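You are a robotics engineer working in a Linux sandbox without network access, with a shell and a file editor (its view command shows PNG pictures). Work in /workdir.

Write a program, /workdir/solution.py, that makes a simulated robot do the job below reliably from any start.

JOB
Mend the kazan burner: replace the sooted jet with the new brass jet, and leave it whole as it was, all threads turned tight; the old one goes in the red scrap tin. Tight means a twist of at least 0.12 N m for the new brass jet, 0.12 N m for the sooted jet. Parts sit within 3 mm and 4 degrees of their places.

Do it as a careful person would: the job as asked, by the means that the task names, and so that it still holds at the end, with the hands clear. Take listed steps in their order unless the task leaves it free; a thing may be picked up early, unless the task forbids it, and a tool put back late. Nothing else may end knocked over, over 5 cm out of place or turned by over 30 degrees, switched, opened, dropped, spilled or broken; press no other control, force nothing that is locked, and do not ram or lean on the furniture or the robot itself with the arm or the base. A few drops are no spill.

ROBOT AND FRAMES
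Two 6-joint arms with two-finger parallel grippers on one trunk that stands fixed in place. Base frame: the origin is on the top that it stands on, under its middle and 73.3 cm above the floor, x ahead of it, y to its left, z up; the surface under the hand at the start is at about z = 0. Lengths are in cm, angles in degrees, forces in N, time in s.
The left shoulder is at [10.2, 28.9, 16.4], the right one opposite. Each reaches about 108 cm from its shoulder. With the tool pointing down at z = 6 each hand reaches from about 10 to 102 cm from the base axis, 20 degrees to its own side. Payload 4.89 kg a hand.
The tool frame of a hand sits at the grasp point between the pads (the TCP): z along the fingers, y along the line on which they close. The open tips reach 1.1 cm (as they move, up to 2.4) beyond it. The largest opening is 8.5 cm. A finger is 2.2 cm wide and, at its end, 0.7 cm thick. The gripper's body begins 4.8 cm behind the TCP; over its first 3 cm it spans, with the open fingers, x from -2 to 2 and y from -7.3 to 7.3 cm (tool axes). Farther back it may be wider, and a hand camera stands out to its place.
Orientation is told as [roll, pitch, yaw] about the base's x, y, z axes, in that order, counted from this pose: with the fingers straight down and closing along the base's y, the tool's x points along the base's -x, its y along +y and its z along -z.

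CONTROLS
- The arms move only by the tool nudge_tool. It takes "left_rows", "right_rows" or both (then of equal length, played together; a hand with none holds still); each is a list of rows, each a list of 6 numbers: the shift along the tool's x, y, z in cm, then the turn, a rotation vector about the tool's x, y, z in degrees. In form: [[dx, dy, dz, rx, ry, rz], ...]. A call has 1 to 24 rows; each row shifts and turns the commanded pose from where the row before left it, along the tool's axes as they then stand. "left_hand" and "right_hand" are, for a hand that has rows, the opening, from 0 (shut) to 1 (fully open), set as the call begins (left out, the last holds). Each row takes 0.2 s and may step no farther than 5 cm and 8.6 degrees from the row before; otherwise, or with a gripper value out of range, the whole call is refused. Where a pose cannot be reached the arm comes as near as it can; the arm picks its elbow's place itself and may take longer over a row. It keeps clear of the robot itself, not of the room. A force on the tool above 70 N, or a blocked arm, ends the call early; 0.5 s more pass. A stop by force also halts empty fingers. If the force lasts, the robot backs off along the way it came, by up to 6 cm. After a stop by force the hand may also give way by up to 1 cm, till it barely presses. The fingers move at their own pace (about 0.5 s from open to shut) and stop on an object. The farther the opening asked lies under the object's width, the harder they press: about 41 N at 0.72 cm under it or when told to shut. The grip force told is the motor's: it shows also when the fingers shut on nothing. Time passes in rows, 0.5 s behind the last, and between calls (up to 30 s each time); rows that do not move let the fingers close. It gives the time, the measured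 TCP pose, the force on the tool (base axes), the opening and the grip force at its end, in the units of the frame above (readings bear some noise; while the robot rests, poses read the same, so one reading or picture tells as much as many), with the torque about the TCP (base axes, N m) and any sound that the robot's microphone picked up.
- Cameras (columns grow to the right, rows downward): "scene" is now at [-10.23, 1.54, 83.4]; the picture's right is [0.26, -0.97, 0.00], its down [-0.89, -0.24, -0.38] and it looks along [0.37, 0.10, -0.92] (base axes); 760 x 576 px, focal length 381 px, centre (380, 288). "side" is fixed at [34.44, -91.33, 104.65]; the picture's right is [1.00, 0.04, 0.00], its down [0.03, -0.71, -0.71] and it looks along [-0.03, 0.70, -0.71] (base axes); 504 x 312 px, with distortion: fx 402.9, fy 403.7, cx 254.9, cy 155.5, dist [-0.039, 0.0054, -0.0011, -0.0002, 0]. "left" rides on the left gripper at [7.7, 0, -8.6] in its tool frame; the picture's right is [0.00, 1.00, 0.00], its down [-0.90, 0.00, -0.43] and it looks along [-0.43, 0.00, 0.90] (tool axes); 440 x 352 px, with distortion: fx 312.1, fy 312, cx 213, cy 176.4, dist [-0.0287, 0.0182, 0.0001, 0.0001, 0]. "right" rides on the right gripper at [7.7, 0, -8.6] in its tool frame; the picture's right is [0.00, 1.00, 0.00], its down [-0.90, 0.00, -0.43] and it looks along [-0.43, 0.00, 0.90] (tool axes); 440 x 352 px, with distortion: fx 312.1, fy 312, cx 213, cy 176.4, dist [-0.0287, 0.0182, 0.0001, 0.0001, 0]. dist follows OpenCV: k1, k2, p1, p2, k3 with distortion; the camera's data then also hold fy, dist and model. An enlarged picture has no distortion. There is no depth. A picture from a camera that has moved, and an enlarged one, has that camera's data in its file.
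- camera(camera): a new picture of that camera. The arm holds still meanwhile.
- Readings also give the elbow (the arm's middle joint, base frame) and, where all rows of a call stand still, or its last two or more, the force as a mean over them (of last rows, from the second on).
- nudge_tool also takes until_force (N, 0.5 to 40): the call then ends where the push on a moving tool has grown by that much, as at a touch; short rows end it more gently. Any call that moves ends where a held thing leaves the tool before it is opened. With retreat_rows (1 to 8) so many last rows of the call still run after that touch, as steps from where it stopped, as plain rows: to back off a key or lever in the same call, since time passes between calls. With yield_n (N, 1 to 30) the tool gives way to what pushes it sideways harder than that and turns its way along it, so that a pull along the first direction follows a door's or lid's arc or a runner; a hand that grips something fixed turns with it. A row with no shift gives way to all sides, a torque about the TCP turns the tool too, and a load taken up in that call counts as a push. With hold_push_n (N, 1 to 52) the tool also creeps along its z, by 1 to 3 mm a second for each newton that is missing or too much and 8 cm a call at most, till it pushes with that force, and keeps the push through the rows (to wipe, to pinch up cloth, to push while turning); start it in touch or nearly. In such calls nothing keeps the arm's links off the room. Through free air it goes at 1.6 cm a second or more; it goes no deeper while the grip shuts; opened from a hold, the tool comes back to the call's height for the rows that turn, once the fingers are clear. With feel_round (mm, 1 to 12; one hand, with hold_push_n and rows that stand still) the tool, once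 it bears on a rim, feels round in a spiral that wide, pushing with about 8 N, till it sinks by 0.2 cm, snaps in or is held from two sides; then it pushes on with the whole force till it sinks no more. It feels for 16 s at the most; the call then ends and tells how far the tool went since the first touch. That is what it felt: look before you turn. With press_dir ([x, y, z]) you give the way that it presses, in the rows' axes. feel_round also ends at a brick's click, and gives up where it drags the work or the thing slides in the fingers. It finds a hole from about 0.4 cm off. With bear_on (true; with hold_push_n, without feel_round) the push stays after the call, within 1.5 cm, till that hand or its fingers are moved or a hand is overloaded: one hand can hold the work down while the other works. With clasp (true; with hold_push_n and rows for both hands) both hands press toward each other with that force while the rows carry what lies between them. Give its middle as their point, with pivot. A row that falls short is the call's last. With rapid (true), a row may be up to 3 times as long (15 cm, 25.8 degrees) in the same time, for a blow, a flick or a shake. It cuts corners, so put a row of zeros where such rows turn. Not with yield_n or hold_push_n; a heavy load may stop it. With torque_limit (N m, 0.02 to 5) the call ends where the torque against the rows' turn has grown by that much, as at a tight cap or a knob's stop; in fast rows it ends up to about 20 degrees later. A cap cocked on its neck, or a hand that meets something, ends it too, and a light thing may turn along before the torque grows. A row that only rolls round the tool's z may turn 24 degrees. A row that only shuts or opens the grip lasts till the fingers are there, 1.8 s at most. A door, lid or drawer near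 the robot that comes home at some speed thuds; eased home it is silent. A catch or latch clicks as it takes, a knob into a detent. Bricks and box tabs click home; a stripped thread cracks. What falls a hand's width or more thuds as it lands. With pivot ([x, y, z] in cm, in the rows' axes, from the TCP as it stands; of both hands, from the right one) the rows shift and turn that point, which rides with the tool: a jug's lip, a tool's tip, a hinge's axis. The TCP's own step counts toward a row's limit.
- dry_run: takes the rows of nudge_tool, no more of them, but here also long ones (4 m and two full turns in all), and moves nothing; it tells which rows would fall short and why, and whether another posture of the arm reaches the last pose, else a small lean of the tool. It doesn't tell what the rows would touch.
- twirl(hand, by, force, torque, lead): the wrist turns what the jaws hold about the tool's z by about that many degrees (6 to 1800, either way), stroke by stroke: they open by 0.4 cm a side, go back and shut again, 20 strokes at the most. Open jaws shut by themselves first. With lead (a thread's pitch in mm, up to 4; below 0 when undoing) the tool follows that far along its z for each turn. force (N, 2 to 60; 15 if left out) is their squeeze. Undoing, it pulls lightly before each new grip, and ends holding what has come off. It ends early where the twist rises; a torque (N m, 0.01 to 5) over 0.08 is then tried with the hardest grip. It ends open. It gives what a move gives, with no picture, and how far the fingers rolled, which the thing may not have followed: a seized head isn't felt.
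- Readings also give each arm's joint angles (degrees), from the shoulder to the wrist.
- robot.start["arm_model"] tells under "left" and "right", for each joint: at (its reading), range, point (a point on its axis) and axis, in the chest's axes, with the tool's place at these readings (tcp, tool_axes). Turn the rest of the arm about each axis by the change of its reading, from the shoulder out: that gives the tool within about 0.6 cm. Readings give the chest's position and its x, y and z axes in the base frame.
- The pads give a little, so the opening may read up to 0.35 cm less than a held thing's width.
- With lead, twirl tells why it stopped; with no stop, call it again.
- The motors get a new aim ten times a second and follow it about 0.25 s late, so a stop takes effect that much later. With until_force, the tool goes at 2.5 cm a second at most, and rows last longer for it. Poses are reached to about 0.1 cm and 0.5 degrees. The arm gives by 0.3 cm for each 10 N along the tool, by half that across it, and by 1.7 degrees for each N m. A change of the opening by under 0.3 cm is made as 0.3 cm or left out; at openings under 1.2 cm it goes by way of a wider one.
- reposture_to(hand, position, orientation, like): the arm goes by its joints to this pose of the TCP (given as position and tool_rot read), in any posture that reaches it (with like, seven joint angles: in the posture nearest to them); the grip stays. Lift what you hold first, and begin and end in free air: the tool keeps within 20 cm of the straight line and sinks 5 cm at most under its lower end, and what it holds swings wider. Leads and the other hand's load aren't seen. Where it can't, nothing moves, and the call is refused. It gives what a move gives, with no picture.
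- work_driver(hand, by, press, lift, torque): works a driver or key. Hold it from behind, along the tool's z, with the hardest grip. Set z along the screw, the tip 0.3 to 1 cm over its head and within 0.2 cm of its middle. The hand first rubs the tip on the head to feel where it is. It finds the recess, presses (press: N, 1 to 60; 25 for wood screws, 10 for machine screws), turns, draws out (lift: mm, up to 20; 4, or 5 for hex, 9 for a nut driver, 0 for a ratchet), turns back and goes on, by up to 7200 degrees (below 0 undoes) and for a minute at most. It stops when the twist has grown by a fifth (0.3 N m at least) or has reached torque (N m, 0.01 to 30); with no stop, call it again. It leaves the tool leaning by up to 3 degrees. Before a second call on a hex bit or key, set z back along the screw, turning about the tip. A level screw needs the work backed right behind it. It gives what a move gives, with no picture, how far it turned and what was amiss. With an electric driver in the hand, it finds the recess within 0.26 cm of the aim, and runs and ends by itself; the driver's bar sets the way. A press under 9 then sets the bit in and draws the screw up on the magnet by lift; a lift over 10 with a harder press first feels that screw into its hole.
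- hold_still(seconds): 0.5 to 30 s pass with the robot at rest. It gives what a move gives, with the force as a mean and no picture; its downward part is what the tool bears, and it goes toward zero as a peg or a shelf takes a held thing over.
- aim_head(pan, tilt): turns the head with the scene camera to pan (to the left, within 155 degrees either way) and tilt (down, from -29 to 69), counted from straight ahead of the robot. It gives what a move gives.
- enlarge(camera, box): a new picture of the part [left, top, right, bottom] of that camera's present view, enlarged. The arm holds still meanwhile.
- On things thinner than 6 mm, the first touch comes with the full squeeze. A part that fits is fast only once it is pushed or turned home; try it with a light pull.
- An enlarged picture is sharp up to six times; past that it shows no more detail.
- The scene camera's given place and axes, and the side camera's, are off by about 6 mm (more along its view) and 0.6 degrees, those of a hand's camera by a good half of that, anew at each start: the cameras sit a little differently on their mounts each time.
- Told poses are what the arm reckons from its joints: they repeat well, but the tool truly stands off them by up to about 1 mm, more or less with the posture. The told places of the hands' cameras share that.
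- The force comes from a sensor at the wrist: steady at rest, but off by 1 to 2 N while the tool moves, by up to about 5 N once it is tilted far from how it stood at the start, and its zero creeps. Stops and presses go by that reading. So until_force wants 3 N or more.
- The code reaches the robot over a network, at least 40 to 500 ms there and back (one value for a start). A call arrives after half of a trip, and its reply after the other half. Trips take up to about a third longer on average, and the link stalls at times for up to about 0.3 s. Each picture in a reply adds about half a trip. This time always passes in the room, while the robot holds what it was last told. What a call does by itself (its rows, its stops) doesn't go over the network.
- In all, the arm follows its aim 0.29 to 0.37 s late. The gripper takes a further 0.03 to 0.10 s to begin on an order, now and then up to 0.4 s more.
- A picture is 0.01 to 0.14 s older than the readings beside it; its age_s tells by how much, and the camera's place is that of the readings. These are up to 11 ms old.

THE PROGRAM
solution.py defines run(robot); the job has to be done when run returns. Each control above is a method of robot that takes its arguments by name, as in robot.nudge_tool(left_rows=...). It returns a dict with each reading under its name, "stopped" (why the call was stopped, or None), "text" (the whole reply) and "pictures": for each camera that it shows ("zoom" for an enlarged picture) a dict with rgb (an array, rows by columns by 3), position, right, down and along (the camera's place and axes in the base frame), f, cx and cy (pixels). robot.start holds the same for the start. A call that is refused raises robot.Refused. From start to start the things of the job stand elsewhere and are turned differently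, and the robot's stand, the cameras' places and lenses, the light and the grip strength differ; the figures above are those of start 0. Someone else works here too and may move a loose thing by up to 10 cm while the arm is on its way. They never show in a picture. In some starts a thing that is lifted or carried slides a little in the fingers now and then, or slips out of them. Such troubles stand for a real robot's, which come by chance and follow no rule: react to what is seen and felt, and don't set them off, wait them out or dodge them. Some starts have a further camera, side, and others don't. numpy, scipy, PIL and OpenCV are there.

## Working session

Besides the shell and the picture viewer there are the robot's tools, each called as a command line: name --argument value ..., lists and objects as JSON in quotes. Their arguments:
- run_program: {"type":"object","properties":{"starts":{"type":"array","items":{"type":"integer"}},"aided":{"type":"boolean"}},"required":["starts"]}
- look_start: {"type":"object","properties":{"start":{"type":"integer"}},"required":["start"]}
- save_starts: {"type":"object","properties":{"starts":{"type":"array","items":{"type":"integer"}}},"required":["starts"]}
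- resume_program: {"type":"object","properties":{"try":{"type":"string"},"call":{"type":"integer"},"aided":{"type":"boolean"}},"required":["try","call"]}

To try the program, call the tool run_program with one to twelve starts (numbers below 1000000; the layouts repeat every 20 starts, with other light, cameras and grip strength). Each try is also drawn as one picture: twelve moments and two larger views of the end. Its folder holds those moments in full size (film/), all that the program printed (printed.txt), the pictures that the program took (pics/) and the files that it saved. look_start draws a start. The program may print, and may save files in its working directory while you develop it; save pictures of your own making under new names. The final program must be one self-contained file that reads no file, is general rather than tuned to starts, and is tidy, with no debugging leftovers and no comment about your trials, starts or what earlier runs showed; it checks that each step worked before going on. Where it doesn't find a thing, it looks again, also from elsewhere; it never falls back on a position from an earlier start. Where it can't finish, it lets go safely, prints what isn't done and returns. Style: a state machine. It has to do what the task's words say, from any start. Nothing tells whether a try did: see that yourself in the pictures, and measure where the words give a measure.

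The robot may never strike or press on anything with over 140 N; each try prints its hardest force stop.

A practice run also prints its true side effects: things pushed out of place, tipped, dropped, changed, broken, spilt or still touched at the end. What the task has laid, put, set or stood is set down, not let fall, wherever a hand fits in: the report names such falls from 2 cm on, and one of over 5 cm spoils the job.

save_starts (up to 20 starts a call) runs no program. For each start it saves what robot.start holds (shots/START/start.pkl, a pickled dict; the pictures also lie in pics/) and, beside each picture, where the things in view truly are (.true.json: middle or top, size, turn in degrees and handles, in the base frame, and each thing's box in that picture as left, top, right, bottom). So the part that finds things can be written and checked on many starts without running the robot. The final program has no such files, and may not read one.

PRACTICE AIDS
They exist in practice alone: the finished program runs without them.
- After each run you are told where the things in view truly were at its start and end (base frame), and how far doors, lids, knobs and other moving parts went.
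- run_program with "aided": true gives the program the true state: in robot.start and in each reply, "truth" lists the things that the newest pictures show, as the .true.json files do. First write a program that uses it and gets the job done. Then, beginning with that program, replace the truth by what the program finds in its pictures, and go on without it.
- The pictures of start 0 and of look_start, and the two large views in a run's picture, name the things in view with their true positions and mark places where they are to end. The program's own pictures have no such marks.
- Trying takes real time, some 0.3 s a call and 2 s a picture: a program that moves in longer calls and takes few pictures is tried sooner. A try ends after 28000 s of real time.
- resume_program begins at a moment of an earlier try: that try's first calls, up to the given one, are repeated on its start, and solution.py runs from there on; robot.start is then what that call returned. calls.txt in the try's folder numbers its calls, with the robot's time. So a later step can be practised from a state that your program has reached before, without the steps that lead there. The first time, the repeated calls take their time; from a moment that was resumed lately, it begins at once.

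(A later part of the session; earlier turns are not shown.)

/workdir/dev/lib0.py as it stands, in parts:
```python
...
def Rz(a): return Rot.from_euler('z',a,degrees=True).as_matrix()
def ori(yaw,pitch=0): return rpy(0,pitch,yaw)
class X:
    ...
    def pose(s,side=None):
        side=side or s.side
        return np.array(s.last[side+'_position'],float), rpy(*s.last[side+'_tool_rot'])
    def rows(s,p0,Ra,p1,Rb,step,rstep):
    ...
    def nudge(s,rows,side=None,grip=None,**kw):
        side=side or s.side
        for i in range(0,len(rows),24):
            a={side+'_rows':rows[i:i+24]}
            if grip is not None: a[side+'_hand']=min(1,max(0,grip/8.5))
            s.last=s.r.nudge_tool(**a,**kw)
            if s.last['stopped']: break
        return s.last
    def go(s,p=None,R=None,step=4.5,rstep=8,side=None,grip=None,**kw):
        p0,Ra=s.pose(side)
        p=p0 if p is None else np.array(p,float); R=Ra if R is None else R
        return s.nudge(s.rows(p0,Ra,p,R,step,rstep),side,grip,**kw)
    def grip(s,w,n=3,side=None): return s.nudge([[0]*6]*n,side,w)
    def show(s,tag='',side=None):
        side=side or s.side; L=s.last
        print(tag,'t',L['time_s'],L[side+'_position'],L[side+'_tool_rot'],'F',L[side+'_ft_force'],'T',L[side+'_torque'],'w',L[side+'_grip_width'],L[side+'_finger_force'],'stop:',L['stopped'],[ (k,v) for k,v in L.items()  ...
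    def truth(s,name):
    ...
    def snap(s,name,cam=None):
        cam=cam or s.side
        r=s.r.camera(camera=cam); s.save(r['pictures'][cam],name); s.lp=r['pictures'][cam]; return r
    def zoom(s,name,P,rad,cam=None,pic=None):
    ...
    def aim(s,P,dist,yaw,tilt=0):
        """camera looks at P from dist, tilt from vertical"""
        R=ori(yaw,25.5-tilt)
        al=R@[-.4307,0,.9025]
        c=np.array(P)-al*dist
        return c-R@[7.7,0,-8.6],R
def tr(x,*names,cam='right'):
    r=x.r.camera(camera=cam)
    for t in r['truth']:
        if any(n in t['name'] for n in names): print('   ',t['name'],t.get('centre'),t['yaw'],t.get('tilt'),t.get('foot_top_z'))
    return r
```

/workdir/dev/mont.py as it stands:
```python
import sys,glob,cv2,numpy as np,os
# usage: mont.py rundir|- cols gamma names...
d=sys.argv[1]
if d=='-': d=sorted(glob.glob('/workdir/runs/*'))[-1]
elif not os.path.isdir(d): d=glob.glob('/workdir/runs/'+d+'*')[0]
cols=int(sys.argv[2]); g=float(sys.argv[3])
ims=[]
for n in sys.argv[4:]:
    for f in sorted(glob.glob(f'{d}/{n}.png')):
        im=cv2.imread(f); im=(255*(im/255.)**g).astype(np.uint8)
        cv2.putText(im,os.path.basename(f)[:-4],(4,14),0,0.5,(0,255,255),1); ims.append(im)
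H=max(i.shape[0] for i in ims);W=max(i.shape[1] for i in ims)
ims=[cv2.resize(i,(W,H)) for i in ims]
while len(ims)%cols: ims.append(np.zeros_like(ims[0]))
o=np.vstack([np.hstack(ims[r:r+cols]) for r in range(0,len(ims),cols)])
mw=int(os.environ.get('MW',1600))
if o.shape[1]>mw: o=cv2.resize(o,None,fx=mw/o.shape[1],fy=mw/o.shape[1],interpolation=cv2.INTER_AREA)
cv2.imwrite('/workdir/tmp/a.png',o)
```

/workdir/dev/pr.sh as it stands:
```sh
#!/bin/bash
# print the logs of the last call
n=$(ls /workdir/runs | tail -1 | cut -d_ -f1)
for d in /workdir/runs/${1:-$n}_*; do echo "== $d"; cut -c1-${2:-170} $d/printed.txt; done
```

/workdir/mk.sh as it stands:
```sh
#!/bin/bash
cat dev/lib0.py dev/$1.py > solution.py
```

resume_program --try "011_start1" --call 86 --aided true

```text
start 1: the program ran to its end; ended at 328 s after 49 calls; force stops 1, the hardest at 103 N; side effects: none; picture: runs/012_start1/film.png
truly, at the start (base frame, cm): burner head middle [37.0, 15.0, 6.9], turned -90.0 degrees; brass flame ring middle [37.0, 15.0, 10.9], turned -90.0 degrees; flame cap middle [37.0, 15.0, 11.8], turned -90.0 degrees; kazan support ring middle [37.0, 15.0, 13.5], turned -90.0 degrees; new brass jet middle [25.0, 0.0, 1.2], turned -105.0 degrees; gorelka scrap top [29.0, -15.0, 0.4], turned -90.0 degrees; leaflet middle [60.0, -19.1, 13.3], turned -84.0 degrees; red scrap tin middle [29.0, -15.0, 1.3], turned -90.0 degrees
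truly, at the end (base frame, cm): burner head middle [52.0, 32.0, 3.9], turned -90.0 degrees; brass flame ring middle [36.0, 41.9, 0.9], turned -88.0 degrees; flame cap middle [36.0, 56.2, 0.7], turned -90.0 degrees; kazan support ring middle [55.0, 52.0, 1.7], turned -90.0 degrees; new brass jet middle [20.8, 24.7, 1.2], turned -180.0 degrees; sooted jet middle [29.0, -15.1, 1.9], turned 90.0 degrees; gorelka scrap top [29.0, -15.0, 0.4], turned -90.0 degrees; red scrap tin middle [29.0, -15.0, 1.3], turned -90.0 degrees; leaflet middle [60.0, -19.1, 13.3], turned -84.0 degrees
tin t 273.5 [29.01, -15.01, 3.25] [-0.2, 0.0, 0.2] F [0.1, 0.5, 1.5] T [-0.05, 0.04, -0.01] w 2.39 36.8 stop: stopped in row 8 (left hand): the force on the tool changed by as much as was asked; the commanded pose now lies on the row's line, as far along as the tool got []
    sooted jet [29.0, -15.1, 1.9] 90.0 0 [0.4, 3.4]
jet t 286.7 [25.08, 0.48, 2.82] [0.0, -0.1, 75.0] F [-0.4, -0.4, 1.4] T [0.1, -0.02, -0.03] w 2.37 37.1 stop: None []
    new brass jet [20.8, 24.7, 1.2] -180.0 90 [-0.5, 2.9]
tilt t 301.5 [19.67, 24.85, 8.57] [-9.1, -16.9, 58.1] F [0.3, -0.2, 0.5] T [0.02, 0.06, -0.01] w 4.03 0.0 stop: None []
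jet t 303.6 [19.67, 24.85, 8.57] [-9.1, -16.9, 58.1] F [0.3, -0.2, 0.3] T [0.02, 0.07, -0.02] w 0.0 25.6 stop: None []
[-0.87989899  0.          3.0163961 ]
    new brass jet [20.8, 24.7, 1.2] -180.0 90 [-0.5, 2.9]
stand t 310.3 [22.63, 24.66, 6.33] [-3.2, 40.1, -2.3] F [0.0, 0.2, 0.9] T [0.03, -0.07, 0.01] w 0.0 0.2 stop: stopped in row 3 (left hand): the force on the tool changed by as much as was asked; the commanded pose now lies on the row's line, as far along as the tool got []
[22.3107316  24.7         2.75509668]
    new brass jet [20.8, 24.7, 1.2] -180.0 90 [-0.5, 2.9]
    new brass jet [20.8, 24.7, 1.2] -180.0 90 [-0.5, 2.9]
top t 318.1 [20.92, 24.57, 5.11] [-0.2, 0.0, -0.2] F [0.1, -0.5, 1.0] T [0.1, 0.03, 0.0] w 4.0 0.0 stop: None []
jet t 320.3 [20.91, 24.57, 5.1] [-0.2, -0.1, -0.2] F [0.2, -0.6, 1.0] T [0.1, 0.03, 0.01] w 0.0 29.5 stop: None []
over t 327.5 [36.99, 14.99, 9.01] [-0.3, -0.2, 90.0] F [0.0, 0.5, 1.2] T [-0.04, -0.01, -0.03] w 0.0 29.7 stop: None []
    new brass jet [20.8, 24.7, 1.2] -180.0 90 [-0.5, 2.9]
```

```bash
cd /workdir; python3 dev/mont.py - 4 0.6 'r?' 'h?'; tail -3 $(ls -d runs/* | tail -1)/calls.txt
```

```text
133 327.5 s nudge_tool
134 327.6 s camera
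135 327.8 s camera
```

View /workdir/tmp/a.png

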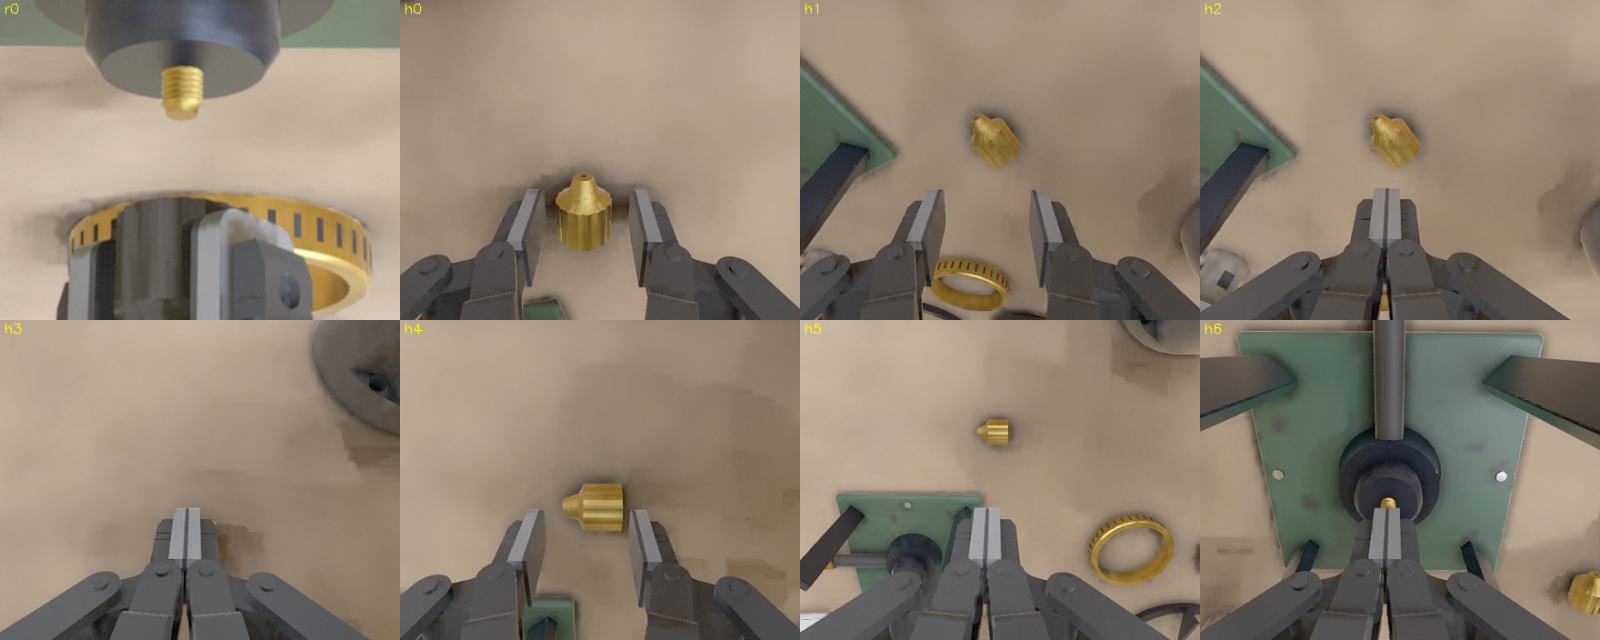

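```bash
cd /workdir; cat > dev/e9.py <<'E'
def run(robot):
    x=X(robot)
    B=np.array([37.,15,0])
    x.go(B+[0,0,20],grip=4)
    J=np.array([20.8,24.7,0]); yaw=-90; a=Rz(yaw)@[1,0,0]
    x.go(J+[0,0,20],ori(yaw+180),grip=4)
    P=J-0.5*a
    x.go(P+[0,0,2.75],step=1.5,until_force=5); x.grip(0,4); x.show('jet')
    x.go(P+[0,0,20]); W=np.array([30,-4,0.])
    x.go(W+[0,0,20],ori(0)); x.go(W+[0,0,3.3]); x.go(W+[0,0,2],step=.15,until_force=4); x.grip(4); x.go(W+[0,0,10]); r=tr(x,'brass jet',cam='left')
    t=[t for t in r['truth'] if 'brass jet' in t['name']][0]; J=np.array(t['centre']); J[2]=0; yaw=0; a=np.array([-1.,0,0])
    Ra=ori(yaw,-45); Rb=ori(yaw,45)
    base=J-1.5*a
    tcp=base+1.85*a+[0,0,.25]-Ra@[1.1,0,2.38]
    x.go(tcp-Ra@[0,0,5],Ra); x.go(tcp,step=.6,until_force=5); x.show('tilt'); x.snap('h1'); x.grip(0,4); x.show('jet')
    off=Ra.T@(base+[0,0,1.2]-tcp); print(off)
    x.go(tcp+[0,0,4]); x.snap('h2'); tgt=J-Rb@off
    x.go(tgt+[0,0,4],Rb); x.snap('h3'); tr(x,'brass jet',cam='left'); x.go(tgt+[0,0,.6]);x.go(tgt+[0,0,-.5],step=.15,until_force=4); x.show('stand'); print(tgt); tr(x,'brass jet',cam='left')
    x.grip(4); x.go(x.pose()[0]-Rb@[0,0,5]); x.go(J+[0,0,10],ori(yaw));  r=tr(x,'brass jet',cam='left')
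    t=[t for t in r['truth'] if 'brass jet' in t['name']][0]; J=np.array(t['centre']); J[2]=0
    x.go(J+[0,0,2.75],step=1,until_force=5); x.show('top'); x.snap('h4');x.grip(0,4); x.show('jet'); x.go(J+[0,0,20]); x.snap('h5')
    x.go(B+[0,0,20],ori(90)); x.go(B+[0,0,9]); x.go(B+[0,0,9]); x.show('over'); x.snap('h6'); tr(x,'brass jet',cam='left')
E
./mk.sh e9
```

```text
(no output)
```

resume_program --try "012_start1" --call 135 --aided true

```text
start 1: the program ran to its end; ended at 379 s after 37 calls; force stops 3, the hardest at 94 N; side effects: none; picture: runs/013_start1/film.png
truly, at the start (base frame, cm): burner head middle [37.0, 15.0, 6.9], turned -90.0 degrees; brass flame ring middle [37.0, 15.0, 10.9], turned -90.0 degrees; flame cap middle [37.0, 15.0, 11.8], turned -90.0 degrees; kazan support ring middle [37.0, 15.0, 13.5], turned -90.0 degrees; new brass jet middle [25.0, 0.0, 1.2], turned -105.0 degrees; gorelka scrap top [29.0, -15.0, 0.4], turned -90.0 degrees; leaflet middle [60.0, -19.1, 13.3], turned -84.0 degrees; red scrap tin middle [29.0, -15.0, 1.3], turned -90.0 degrees
truly, at the end (base frame, cm): burner head middle [52.0, 32.0, 3.9], turned -90.0 degrees; brass flame ring middle [36.0, 41.9, 0.9], turned -88.0 degrees; flame cap middle [36.0, 56.2, 0.7], turned -90.0 degrees; kazan support ring middle [55.0, 52.0, 1.7], turned -90.0 degrees; new brass jet middle [22.5, 24.5, 1.2], turned -7.0 degrees; sooted jet middle [29.0, -15.0, 1.9], turned 83.0 degrees; gorelka scrap top [29.0, -15.0, 0.4], turned -90.0 degrees; red scrap tin middle [29.0, -15.0, 1.3], turned -90.0 degrees; leaflet middle [60.0, -19.1, 13.3], turned -84.0 degrees
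jet t 339.3 [20.68, 25.13, 5.37] [0.3, -0.1, 90.1] F [0.1, 0.1, 0.9] T [-0.01, 0.0, -0.01] w 0.0 29.7 stop: None []
    new brass jet [22.5, 25.8, 1.2] -4.0 90 [-0.2, 2.6]
tilt t 353.4 [21.59, 16.67, 7.48] [0.1, -31.0, -0.2] F [0.1, 0.2, 1.0] T [-0.03, 0.1, -0.04] w 4.0 0.1 stop: None []
jet t 355.5 [21.6, 16.67, 7.48] [0.1, -31.0, -0.2] F [0.0, 0.4, 1.1] T [-0.04, 0.09, -0.07] w 0.0 29.6 stop: None []
[-0.87989899  0.          3.0163961 ]
    new brass jet [22.5, 25.8, 1.2] -4.0 90 [-0.2, 2.6]
stand t 361.8 [23.75, 24.87, 6.51] [-0.8, 35.1, -0.9] F [-0.6, -0.1, 1.5] T [0.02, -0.18, -0.01] w 0.0 0.1 stop: stopped in row 3 (left hand): the force on the tool changed by as much as was asked; the commanded pose now lies on the row's line, as far along as the tool got []
[24.0107316  25.8         2.75509668]
    new brass jet [22.5, 25.8, 1.2] -4.0 90 [-0.2, 2.6]
    new brass jet [22.5, 25.8, 1.2] -4.0 90 [-0.2, 2.6]
top t 369.9 [22.54, 25.69, 4.67] [0.1, 0.0, -0.1] F [0.1, 0.1, 0.6] T [-0.04, 0.03, -0.01] w 4.0 0.0 stop: None []
jet t 371.6 [22.55, 25.7, 4.71] [0.1, 0.0, -0.1] F [1.2, 0.5, 2.2] T [0.01, 0.08, 0.01] w 0.0 29.6 stop: stopped in row 4 (left hand): the held thing left the tool; the commanded pose is now the measured one []
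over t 378.7 [37.01, 14.92, 9.03] [0.1, -0.3, 89.9] F [0.5, -0.2, 0.6] T [0.03, 0.05, -0.02] w 0.0 29.6 stop: None []
    new brass jet [22.5, 24.5, 1.2] -7.0 90 [-0.3, 2.6]
```

```bash
cd /workdir; python3 dev/mont.py - 3 0.6 'h?'; tail -3 $(ls -d runs/* | tail -1)/calls.txt
```

```text
170 378.7 s nudge_tool
171 378.8 s camera
172 379.0 s camera
```

View /workdir/tmp/a.png

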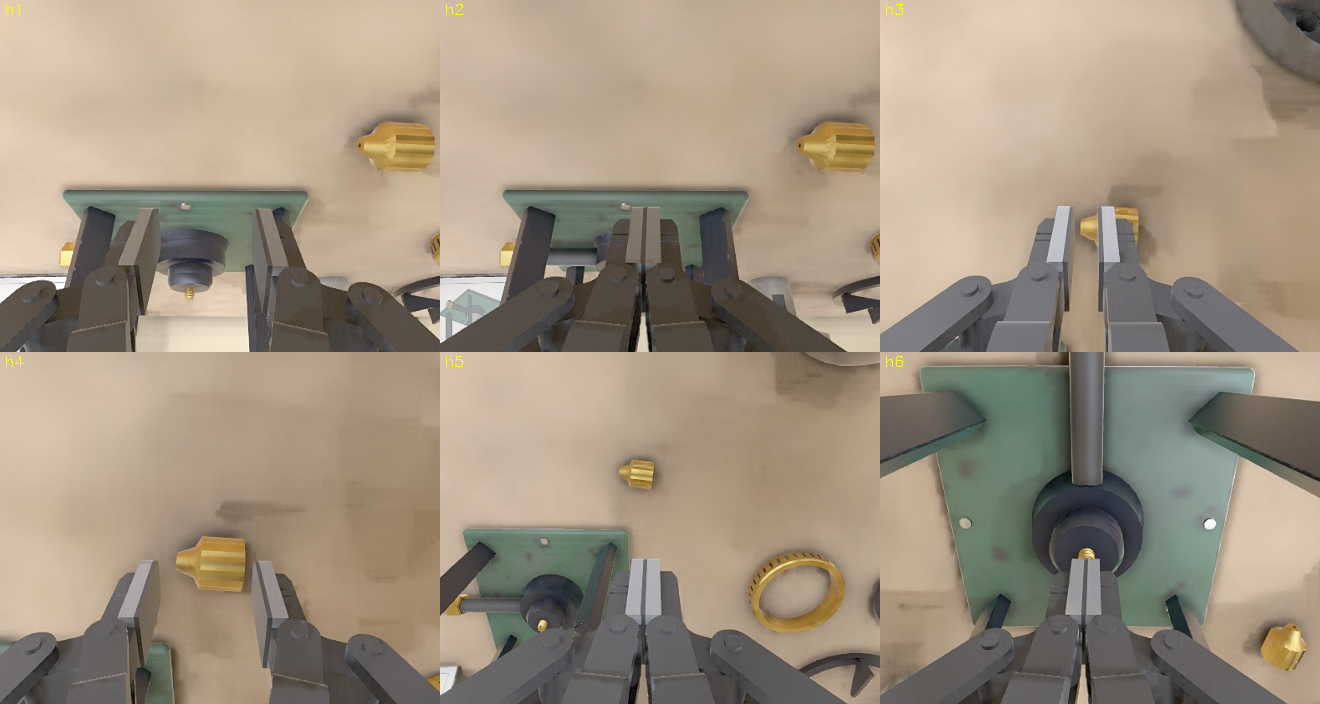

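```bash
cd /workdir; cat > dev/e10.py <<'E'
def run(robot):
    x=X(robot); x.last=robot.hold_still(seconds=.5)
    B=np.array([37.,15,0])
    x.go(B+[0,0,9],ori(130),step=.5); x.show('up'); tr(x,'soot')
    for dx,dy in [(0,0),(.1,0),(.2,0),(.3,0),(0,.15),(0,-.15),(-.15,0),(0,0)]:
        x.go(B+[dx,dy,8.7],ori(130)); x.go(B+[dx,dy,8.7],ori(130))
        x.go(B+[dx,dy,7.3],step=.1,until_force=5); x.show(f'touch {dx} {dy}'); tr(x,'soot')
        if dx or dy or x.n==0: x.go(B+[dx,dy,8.7],ori(130))
        x.n+=1
    x.zoom('r0',B+[0,0,6],3,cam='right')
    for i in range(4):
        x.nudge([[0,0,0,0,0,15]]*4,hold_push_n=5,torque_limit=.15); x.show('turn'); tr(x,'soot')
    x.zoom('r1',B+[0,0,6],3,cam='right')
    x.grip(3.6); x.show('open'); tr(x,'soot')
    for i in range(3):
        x.last=r=robot.twirl(hand='left',by=1500,lead=1.25,force=20,torque=0.25)
        x.show('twirl'); print(r['text'].split('\n')[-3:]); tr(x,'soot'); x.zoom(f'r{i+2}',B+[0,0,6],3,cam='right')
        if r['stopped']: break
    x.grip(0,4); x.show('grip')
    for i in range(14):
        x.nudge([[0,0,0,0,0,1.5]]+[[0]*6]*3); x.show('turn')
    tr(x,'soot')
E
./mk.sh e10; sed -i "s/'stop:',L\['stopped'\]/'stop:',(L['stopped'] or '')[:70]/" dev/lib0.py; ./mk.sh e10
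```

```text
(no output)
```

resume_program --try "011_start1" --call 86 --aided true

```text
start 1: the program ran to its end; ended at 401 s after 73 calls; force stops 0; side effects: gorelka old jet is still touched; picture: runs/014_start1/film.png
truly, at the start (base frame, cm): burner head middle [37.0, 15.0, 6.9], turned -90.0 degrees; brass flame ring middle [37.0, 15.0, 10.9], turned -90.0 degrees; flame cap middle [37.0, 15.0, 11.8], turned -90.0 degrees; kazan support ring middle [37.0, 15.0, 13.5], turned -90.0 degrees; new brass jet middle [25.0, 0.0, 1.2], turned -105.0 degrees; gorelka scrap top [29.0, -15.0, 0.4], turned -90.0 degrees; leaflet middle [60.0, -19.1, 13.3], turned -84.0 degrees; red scrap tin middle [29.0, -15.0, 1.3], turned -90.0 degrees
truly, at the end (base frame, cm): burner head middle [52.0, 32.0, 3.9], turned -90.0 degrees; brass flame ring middle [36.0, 41.9, 0.9], turned -88.0 degrees; flame cap middle [36.0, 56.2, 0.7], turned -90.0 degrees; kazan support ring middle [55.0, 52.0, 1.7], turned -90.0 degrees; new brass jet middle [25.0, 0.0, 1.2], turned -105.0 degrees; sooted jet middle [37.0, 15.0, 6.1], turned -149.0 degrees; gorelka scrap top [29.0, -15.0, 0.4], turned -90.0 degrees; red scrap tin middle [29.0, -15.0, 1.3], turned -90.0 degrees; leaflet middle [60.0, -19.1, 13.3], turned -84.0 degrees
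]
    sooted jet [37.0, 15.0, 6.4] 27.0 0 [4.9, 7.9]
turn t 306.2 [36.99, 15.03, 7.83] [0.0, -0.1, -109.9] F [0.2, -0.1, 3.7] T [0.11, 0.12, 0.02] w 2.31 36.6 stop:  []
    sooted jet [37.0, 15.0, 6.4] -33.0 0 [4.9, 7.9]
open t 308.1 [36.99, 15.04, 7.67] [0.0, -0.1, -110.0] F [0.0, -0.1, 1.0] T [0.04, -0.02, 0.0] w 3.64 0.1 stop:  []
    sooted jet [37.0, 15.0, 6.4] -33.0 0 [4.9, 7.9]
twirl t 377.1 [37.04, 15.05, 7.37] [-0.3, -0.8, -17.4] F [0.8, -0.7, 0.6] T [0.15, 0.11, -0.01] w 3.51 0.0 stop: the twist at the wrist rose to the torque asked for []
['fingers rolled: 848.0', 'strokes: 7', 'stopped: the twist at the wrist rose to the torque asked for']
    sooted jet [37.0, 15.0, 6.1] -148.0 0 [4.6, 7.6]
grip t 379.2 [37.04, 15.05, 7.38] [-0.3, -0.8, -17.4] F [1.0, -0.8, 0.5] T [0.17, 0.1, 0.0] w 2.31 36.8 stop:  []
turn t 380.7 [37.04, 15.04, 7.38] [-0.2, -0.8, -18.4] F [0.7, -1.0, 0.5] T [0.12, 0.09, 0.29] w 2.31 36.5 stop:  []
turn t 382.2 [37.04, 15.04, 7.38] [-0.2, -0.7, -19.8] F [0.9, -1.2, 0.6] T [0.13, 0.15, 0.35] w 2.37 36.9 stop:  []
turn t 383.7 [37.05, 15.03, 7.38] [-0.2, -0.7, -21.2] F [0.6, -1.1, 0.5] T [0.1, 0.06, 0.36] w 2.37 37.0 stop:  []
turn t 385.3 [37.05, 15.03, 7.37] [-0.2, -0.7, -23.0] F [0.3, -0.7, 0.7] T [0.06, 0.05, 0.42] w 2.37 36.8 stop:  []
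turn t 386.8 [37.05, 15.03, 7.37] [-0.1, -0.7, -24.3] F [0.2, -0.3, 0.6] T [-0.02, 0.02, 0.34] w 2.37 36.8 stop:  []
turn t 388.3 [37.05, 15.03, 7.37] [-0.1, -0.7, -25.7] F [0.2, -1.0, 0.7] T [0.07, 0.03, 0.36] w 2.37 36.5 stop:  []
turn t 389.8 [37.05, 15.02, 7.37] [-0.1, -0.7, -27.4] F [0.1, -0.9, 0.8] T [0.09, -0.01, 0.33] w 2.37 36.7 stop:  []
turn t 391.4 [37.05, 15.02, 7.37] [-0.1, -0.7, -29.0] F [0.3, -0.3, 0.2] T [0.03, 0.04, 0.3] w 2.37 36.9 stop:  []
turn t 392.9 [37.06, 15.02, 7.37] [-0.1, -0.7, -30.5] F [0.3, -0.3, 0.3] T [0.02, 0.04, 0.3] w 2.37 36.8 stop:  []
turn t 394.4 [37.06, 15.01, 7.37] [-0.1, -0.6, -32.0] F [-0.1, -0.4, 0.1] T [0.02, -0.02, 0.23] w 2.37 36.6 stop:  []
turn t 396.0 [37.06, 15.01, 7.37] [-0.1, -0.6, -33.7] F [0.3, 0.0, 0.5] T [0.0, 0.05, 0.21] w 2.37 36.9 stop:  []
turn t 397.5 [37.06, 15.01, 7.37] [-0.1, -0.6, -34.9] F [0.0, -0.1, 0.6] T [0.0, 0.02, 0.18] w 2.37 36.9 stop:  []
turn t 399.0 [37.06, 15.01, 7.37] [-0.1, -0.6, -36.6] F [0.2, 0.1, 0.6] T [-0.03, 0.04, 0.12] w 2.37 36.4 stop:  []
turn t 400.5 [37.06, 15.0, 7.37] [-0.1, -0.6, -38.0] F [0.5, -0.2, 0.7] T [0.0, 0.06, 0.16] w 2.37 36.8 stop:  []
    sooted jet [37.0, 15.0, 6.1] -149.0 0 [4.6, 7.6]
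```

```bash
cd /workdir; dev/pr.sh "" 200 | head -36; python3 dev/mont.py - 3 0.6 'r?'; tail -3 $(ls -d runs/* | tail -1)/calls.txt
```

```text
== /workdir/runs/014_start1
up t 257.5 [37.07, 15.0, 9.09] [0.2, 0.0, 130.0] F [0.7, 0.1, -0.4] T [-0.01, 0.11, -0.03] w 2.39 36.9 stop:  []
    sooted jet [37.1, 14.9, 7.8] -140.0 1 [6.3, 9.3]
touch 0 0 t 262.3 [36.98, 15.05, 7.82] [0.1, 0.0, 130.0] F [0.6, 0.6, 1.5] T [0.0, 0.0, 0.0] w 2.37 36.7 stop: stopped in row 11 (left hand): the force on the tool changed by as muc []
    sooted jet [37.0, 15.0, 6.5] -147.0 0 [5.0, 8.0]
touch 0.1 0 t 267.7 [37.04, 15.04, 8.12] [-0.1, 0.3, 130.0] F [0.2, -0.2, -0.1] T [0.05, 0.02, 0.01] w 2.37 36.4 stop: stopped in row 8 (left hand): the force on the tool changed by as much []
    sooted jet [37.1, 15.0, 6.8] -147.0 0 [5.3, 8.3]
touch 0.2 0 t 272.6 [37.25, 14.96, 8.37] [-0.5, 0.1, 130.0] F [0.6, 0.0, 1.3] T [0.02, 0.07, -0.02] w 2.37 36.9 stop: stopped in row 7 (left hand): the force on the tool changed by as much []
    sooted jet [37.2, 14.9, 7.0] -147.0 1 [5.5, 8.5]
touch 0.3 0 t 277.7 [37.27, 15.07, 8.35] [0.2, -0.1, 130.5] F [0.3, -0.3, 1.2] T [0.05, 0.02, -0.01] w 2.37 37.1 stop: stopped in row 8 (left hand): the force on the tool changed by as much []
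    sooted jet [37.3, 15.0, 7.0] -146.0 0 [5.5, 8.5]
touch 0 0.15 t 283.2 [36.99, 15.08, 7.85] [0.3, 0.0, 129.9] F [-0.8, -3.8, 1.0] T [-0.07, 0.02, 0.01] w 2.37 37.0 stop: stopped in row 10 (left hand): the force on the tool changed by as muc []
    sooted jet [37.0, 15.0, 6.5] -148.0 0 [5.0, 8.0]
touch 0 -0.15 t 288.3 [36.99, 14.92, 8.33] [0.3, -0.1, 129.9] F [-0.1, 0.6, 1.0] T [0.03, 0.0, -0.02] w 2.37 37.1 stop: stopped in row 8 (left hand): the force on the tool changed by as much []
    sooted jet [37.0, 14.8, 6.9] -149.0 0 [5.4, 8.4]
touch -0.15 0 t 293.6 [36.89, 15.05, 8.17] [-0.4, 0.0, 129.9] F [1.1, 1.0, 0.3] T [0.03, 0.01, -0.02] w 2.37 36.7 stop: stopped in row 9 (left hand): the force on the tool changed by as much []
    sooted jet [36.9, 15.0, 6.8] -149.0 0 [5.3, 8.3]
touch 0 0 t 299.2 [36.97, 15.07, 7.91] [-0.2, 0.3, 130.4] F [0.5, 0.1, 0.9] T [0.05, 0.0, -0.01] w 2.31 37.1 stop: stopped in row 10 (left hand): the force on the tool changed by as muc []
    sooted jet [37.0, 15.0, 6.5] -152.0 0 [5.0, 8.0]
turn t 301.2 [36.99, 15.07, 7.89] [-0.2, 0.0, 70.3] F [1.2, 4.4, 3.6] T [-0.07, 0.06, 0.02] w 2.31 37.0 stop:  []
    sooted jet [37.0, 15.0, 6.5] 148.0 0 [5.0, 8.0]
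turn t 302.8 [37.01, 15.06, 7.87] [-0.1, -0.2, 10.5] F [1.1, 3.6, 4.0] T [0.03, 0.04, 0.01] w 2.31 36.8 stop:  []
    sooted jet [37.0, 15.0, 6.4] 88.0 0 [4.9, 7.9]
turn t 304.5 [37.01, 15.04, 7.86] [-0.2, -0.1, -49.9] F [0.1, -0.2, 3.2] T [0.05, 0.08, 0.02] w 2.31 37.0 stop:  []
    sooted jet [37.0, 15.0, 6.4] 27.0 0 [4.9, 7.9]
turn t 306.2 [36.99, 15.03, 7.83] [0.0, -0.1, -109.9] F [0.2, -0.1, 3.7] T [0.11, 0.12, 0.02] w 2.31 36.6 stop:  []
    sooted jet [37.0, 15.0, 6.4] -33.0 0 [4.9, 7.9]
open t 308.1 [36.99, 15.04, 7.67] [0.0, -0.1, -110.0] F [0.0, -0.1, 1.0] T [0.04, -0.02, 0.0] w 3.64 0.1 stop:  []
    sooted jet [37.0, 15.0, 6.4] -33.0 0 [4.9, 7.9]
twirl t 377.1 [37.04, 15.05, 7.37] [-0.3, -0.8, -17.4] F [0.8, -0.7, 0.6] T [0.15, 0.11, -0.01] w 3.51 0.0 stop: the twist at the wrist rose to the torque asked for []
['fingers rolled: 848.0', 'strokes: 7', 'stopped: the twist at the wrist rose to the torque asked for']
    sooted jet [37.0, 15.0, 6.1] -148.0 0 [4.6, 7.6]
grip t 379.2 [37.04, 15.05, 7.38] [-0.3, -0.8, -17.4] F [1.0, -0.8, 0.5] T [0.17, 0.1, 0.0] w 2.31 36.8 stop:  []
turn t 380.7 [37.04, 15.04, 7.38] [-0.2, -0.8, -18.4] F [0.7, -1.0, 0.5] T [0.12, 0.09, 0.29] w 2.31 36.5 stop:  []
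turn t 382.2 [37.04, 15.04, 7.38] [-0.2, -0.7, -19.8] F [0.9, -1.2, 0.6] T [0.13, 0.15, 0.35] w 2.37 36.9 stop:  []
turn t 383.7 [37.05, 15.03, 7.38] [-0.2, -0.7, -21.2] F [0.6, -1.1, 0.5] T [0.1, 0.06, 0.36] w 2.37 37.0 stop:  []
157 399.0 s nudge_tool
158 400.5 s nudge_tool
159 400.6 s camera
```

```bash
cd /workdir; cat > dev/e11.py <<'E'
def run(robot):
    x=X(robot); T={t['name']:t for t in robot.start['truth']}
    pickle.dump(T,open('truth.pkl','wb'))
    print(robot.start['pictures']['scene']['position'])
    B=np.array(T['burner head']['centre']); B[2]=0
    x.go(x.pose('right')[0]*[1,1,0]+[0,0,44],side='right'); x.go([38,-48,44],ori(0),side='right')
    def cam(C,yaw,tilt=0,side='left'):
        R=ori(yaw,25.5-tilt); x.go(np.array(C)-R@[7.7,0,-8.6],R,side=side); x.show('cam',side=side)
    x.go(x.pose()[0]*[1,1,0]+[0,0,44])
    cam([42,42,64],0); x.snap('sv0'); cam([40,5,64],0); x.snap('sv1'); cam([40,-12,64],0); x.snap('sv2')
    for i,(yaw,tilt,d) in enumerate([(0,0,30),(-90,0,30),(90,0,30),(0,35,28)]):
        p,R=x.aim(B+[0,0,12.5],d,yaw,tilt); x.go(p,R); x.go(p,R); x.show('view'); x.zoom(f'cal{i}',B+[0,0,12.5],11.0)
    x.go([40,45,40],ori(0))
    jet=T.get('new brass jet'); tin=T['gorelka scrap']['top']
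    print('tin',tin,'jet',jet and jet['centre'])
    for side in ('left','right'):
        goals=[('tin',np.array(tin)+[0,0,2.9],ori(0))]
        if jet:
            for f in (0,180): goals.append((f'jet{f}',np.array(jet['centre'])+[0,0,1.5],ori((jet['yaw']+f+180)%360-180)))
        for n,p,R in goals:
            p0,Ra=x.pose(side); hi=p*[1,1,0]+[0,0,25]
            rows=x.rows(p0,Ra,hi,R,12,25)+x.rows(hi,R,p,R,8,25)
            r=robot.dry_run(**{side+'_rows':rows}); print(side,n,len(rows),{k:v for k,v in r.items() if k not in('truth','pictures','stopped','text')} if n=='tin' and side=='left' else '',r['text'].replace('\n',' | '))
E
./mk.sh e11
```

```text
(no output)
```

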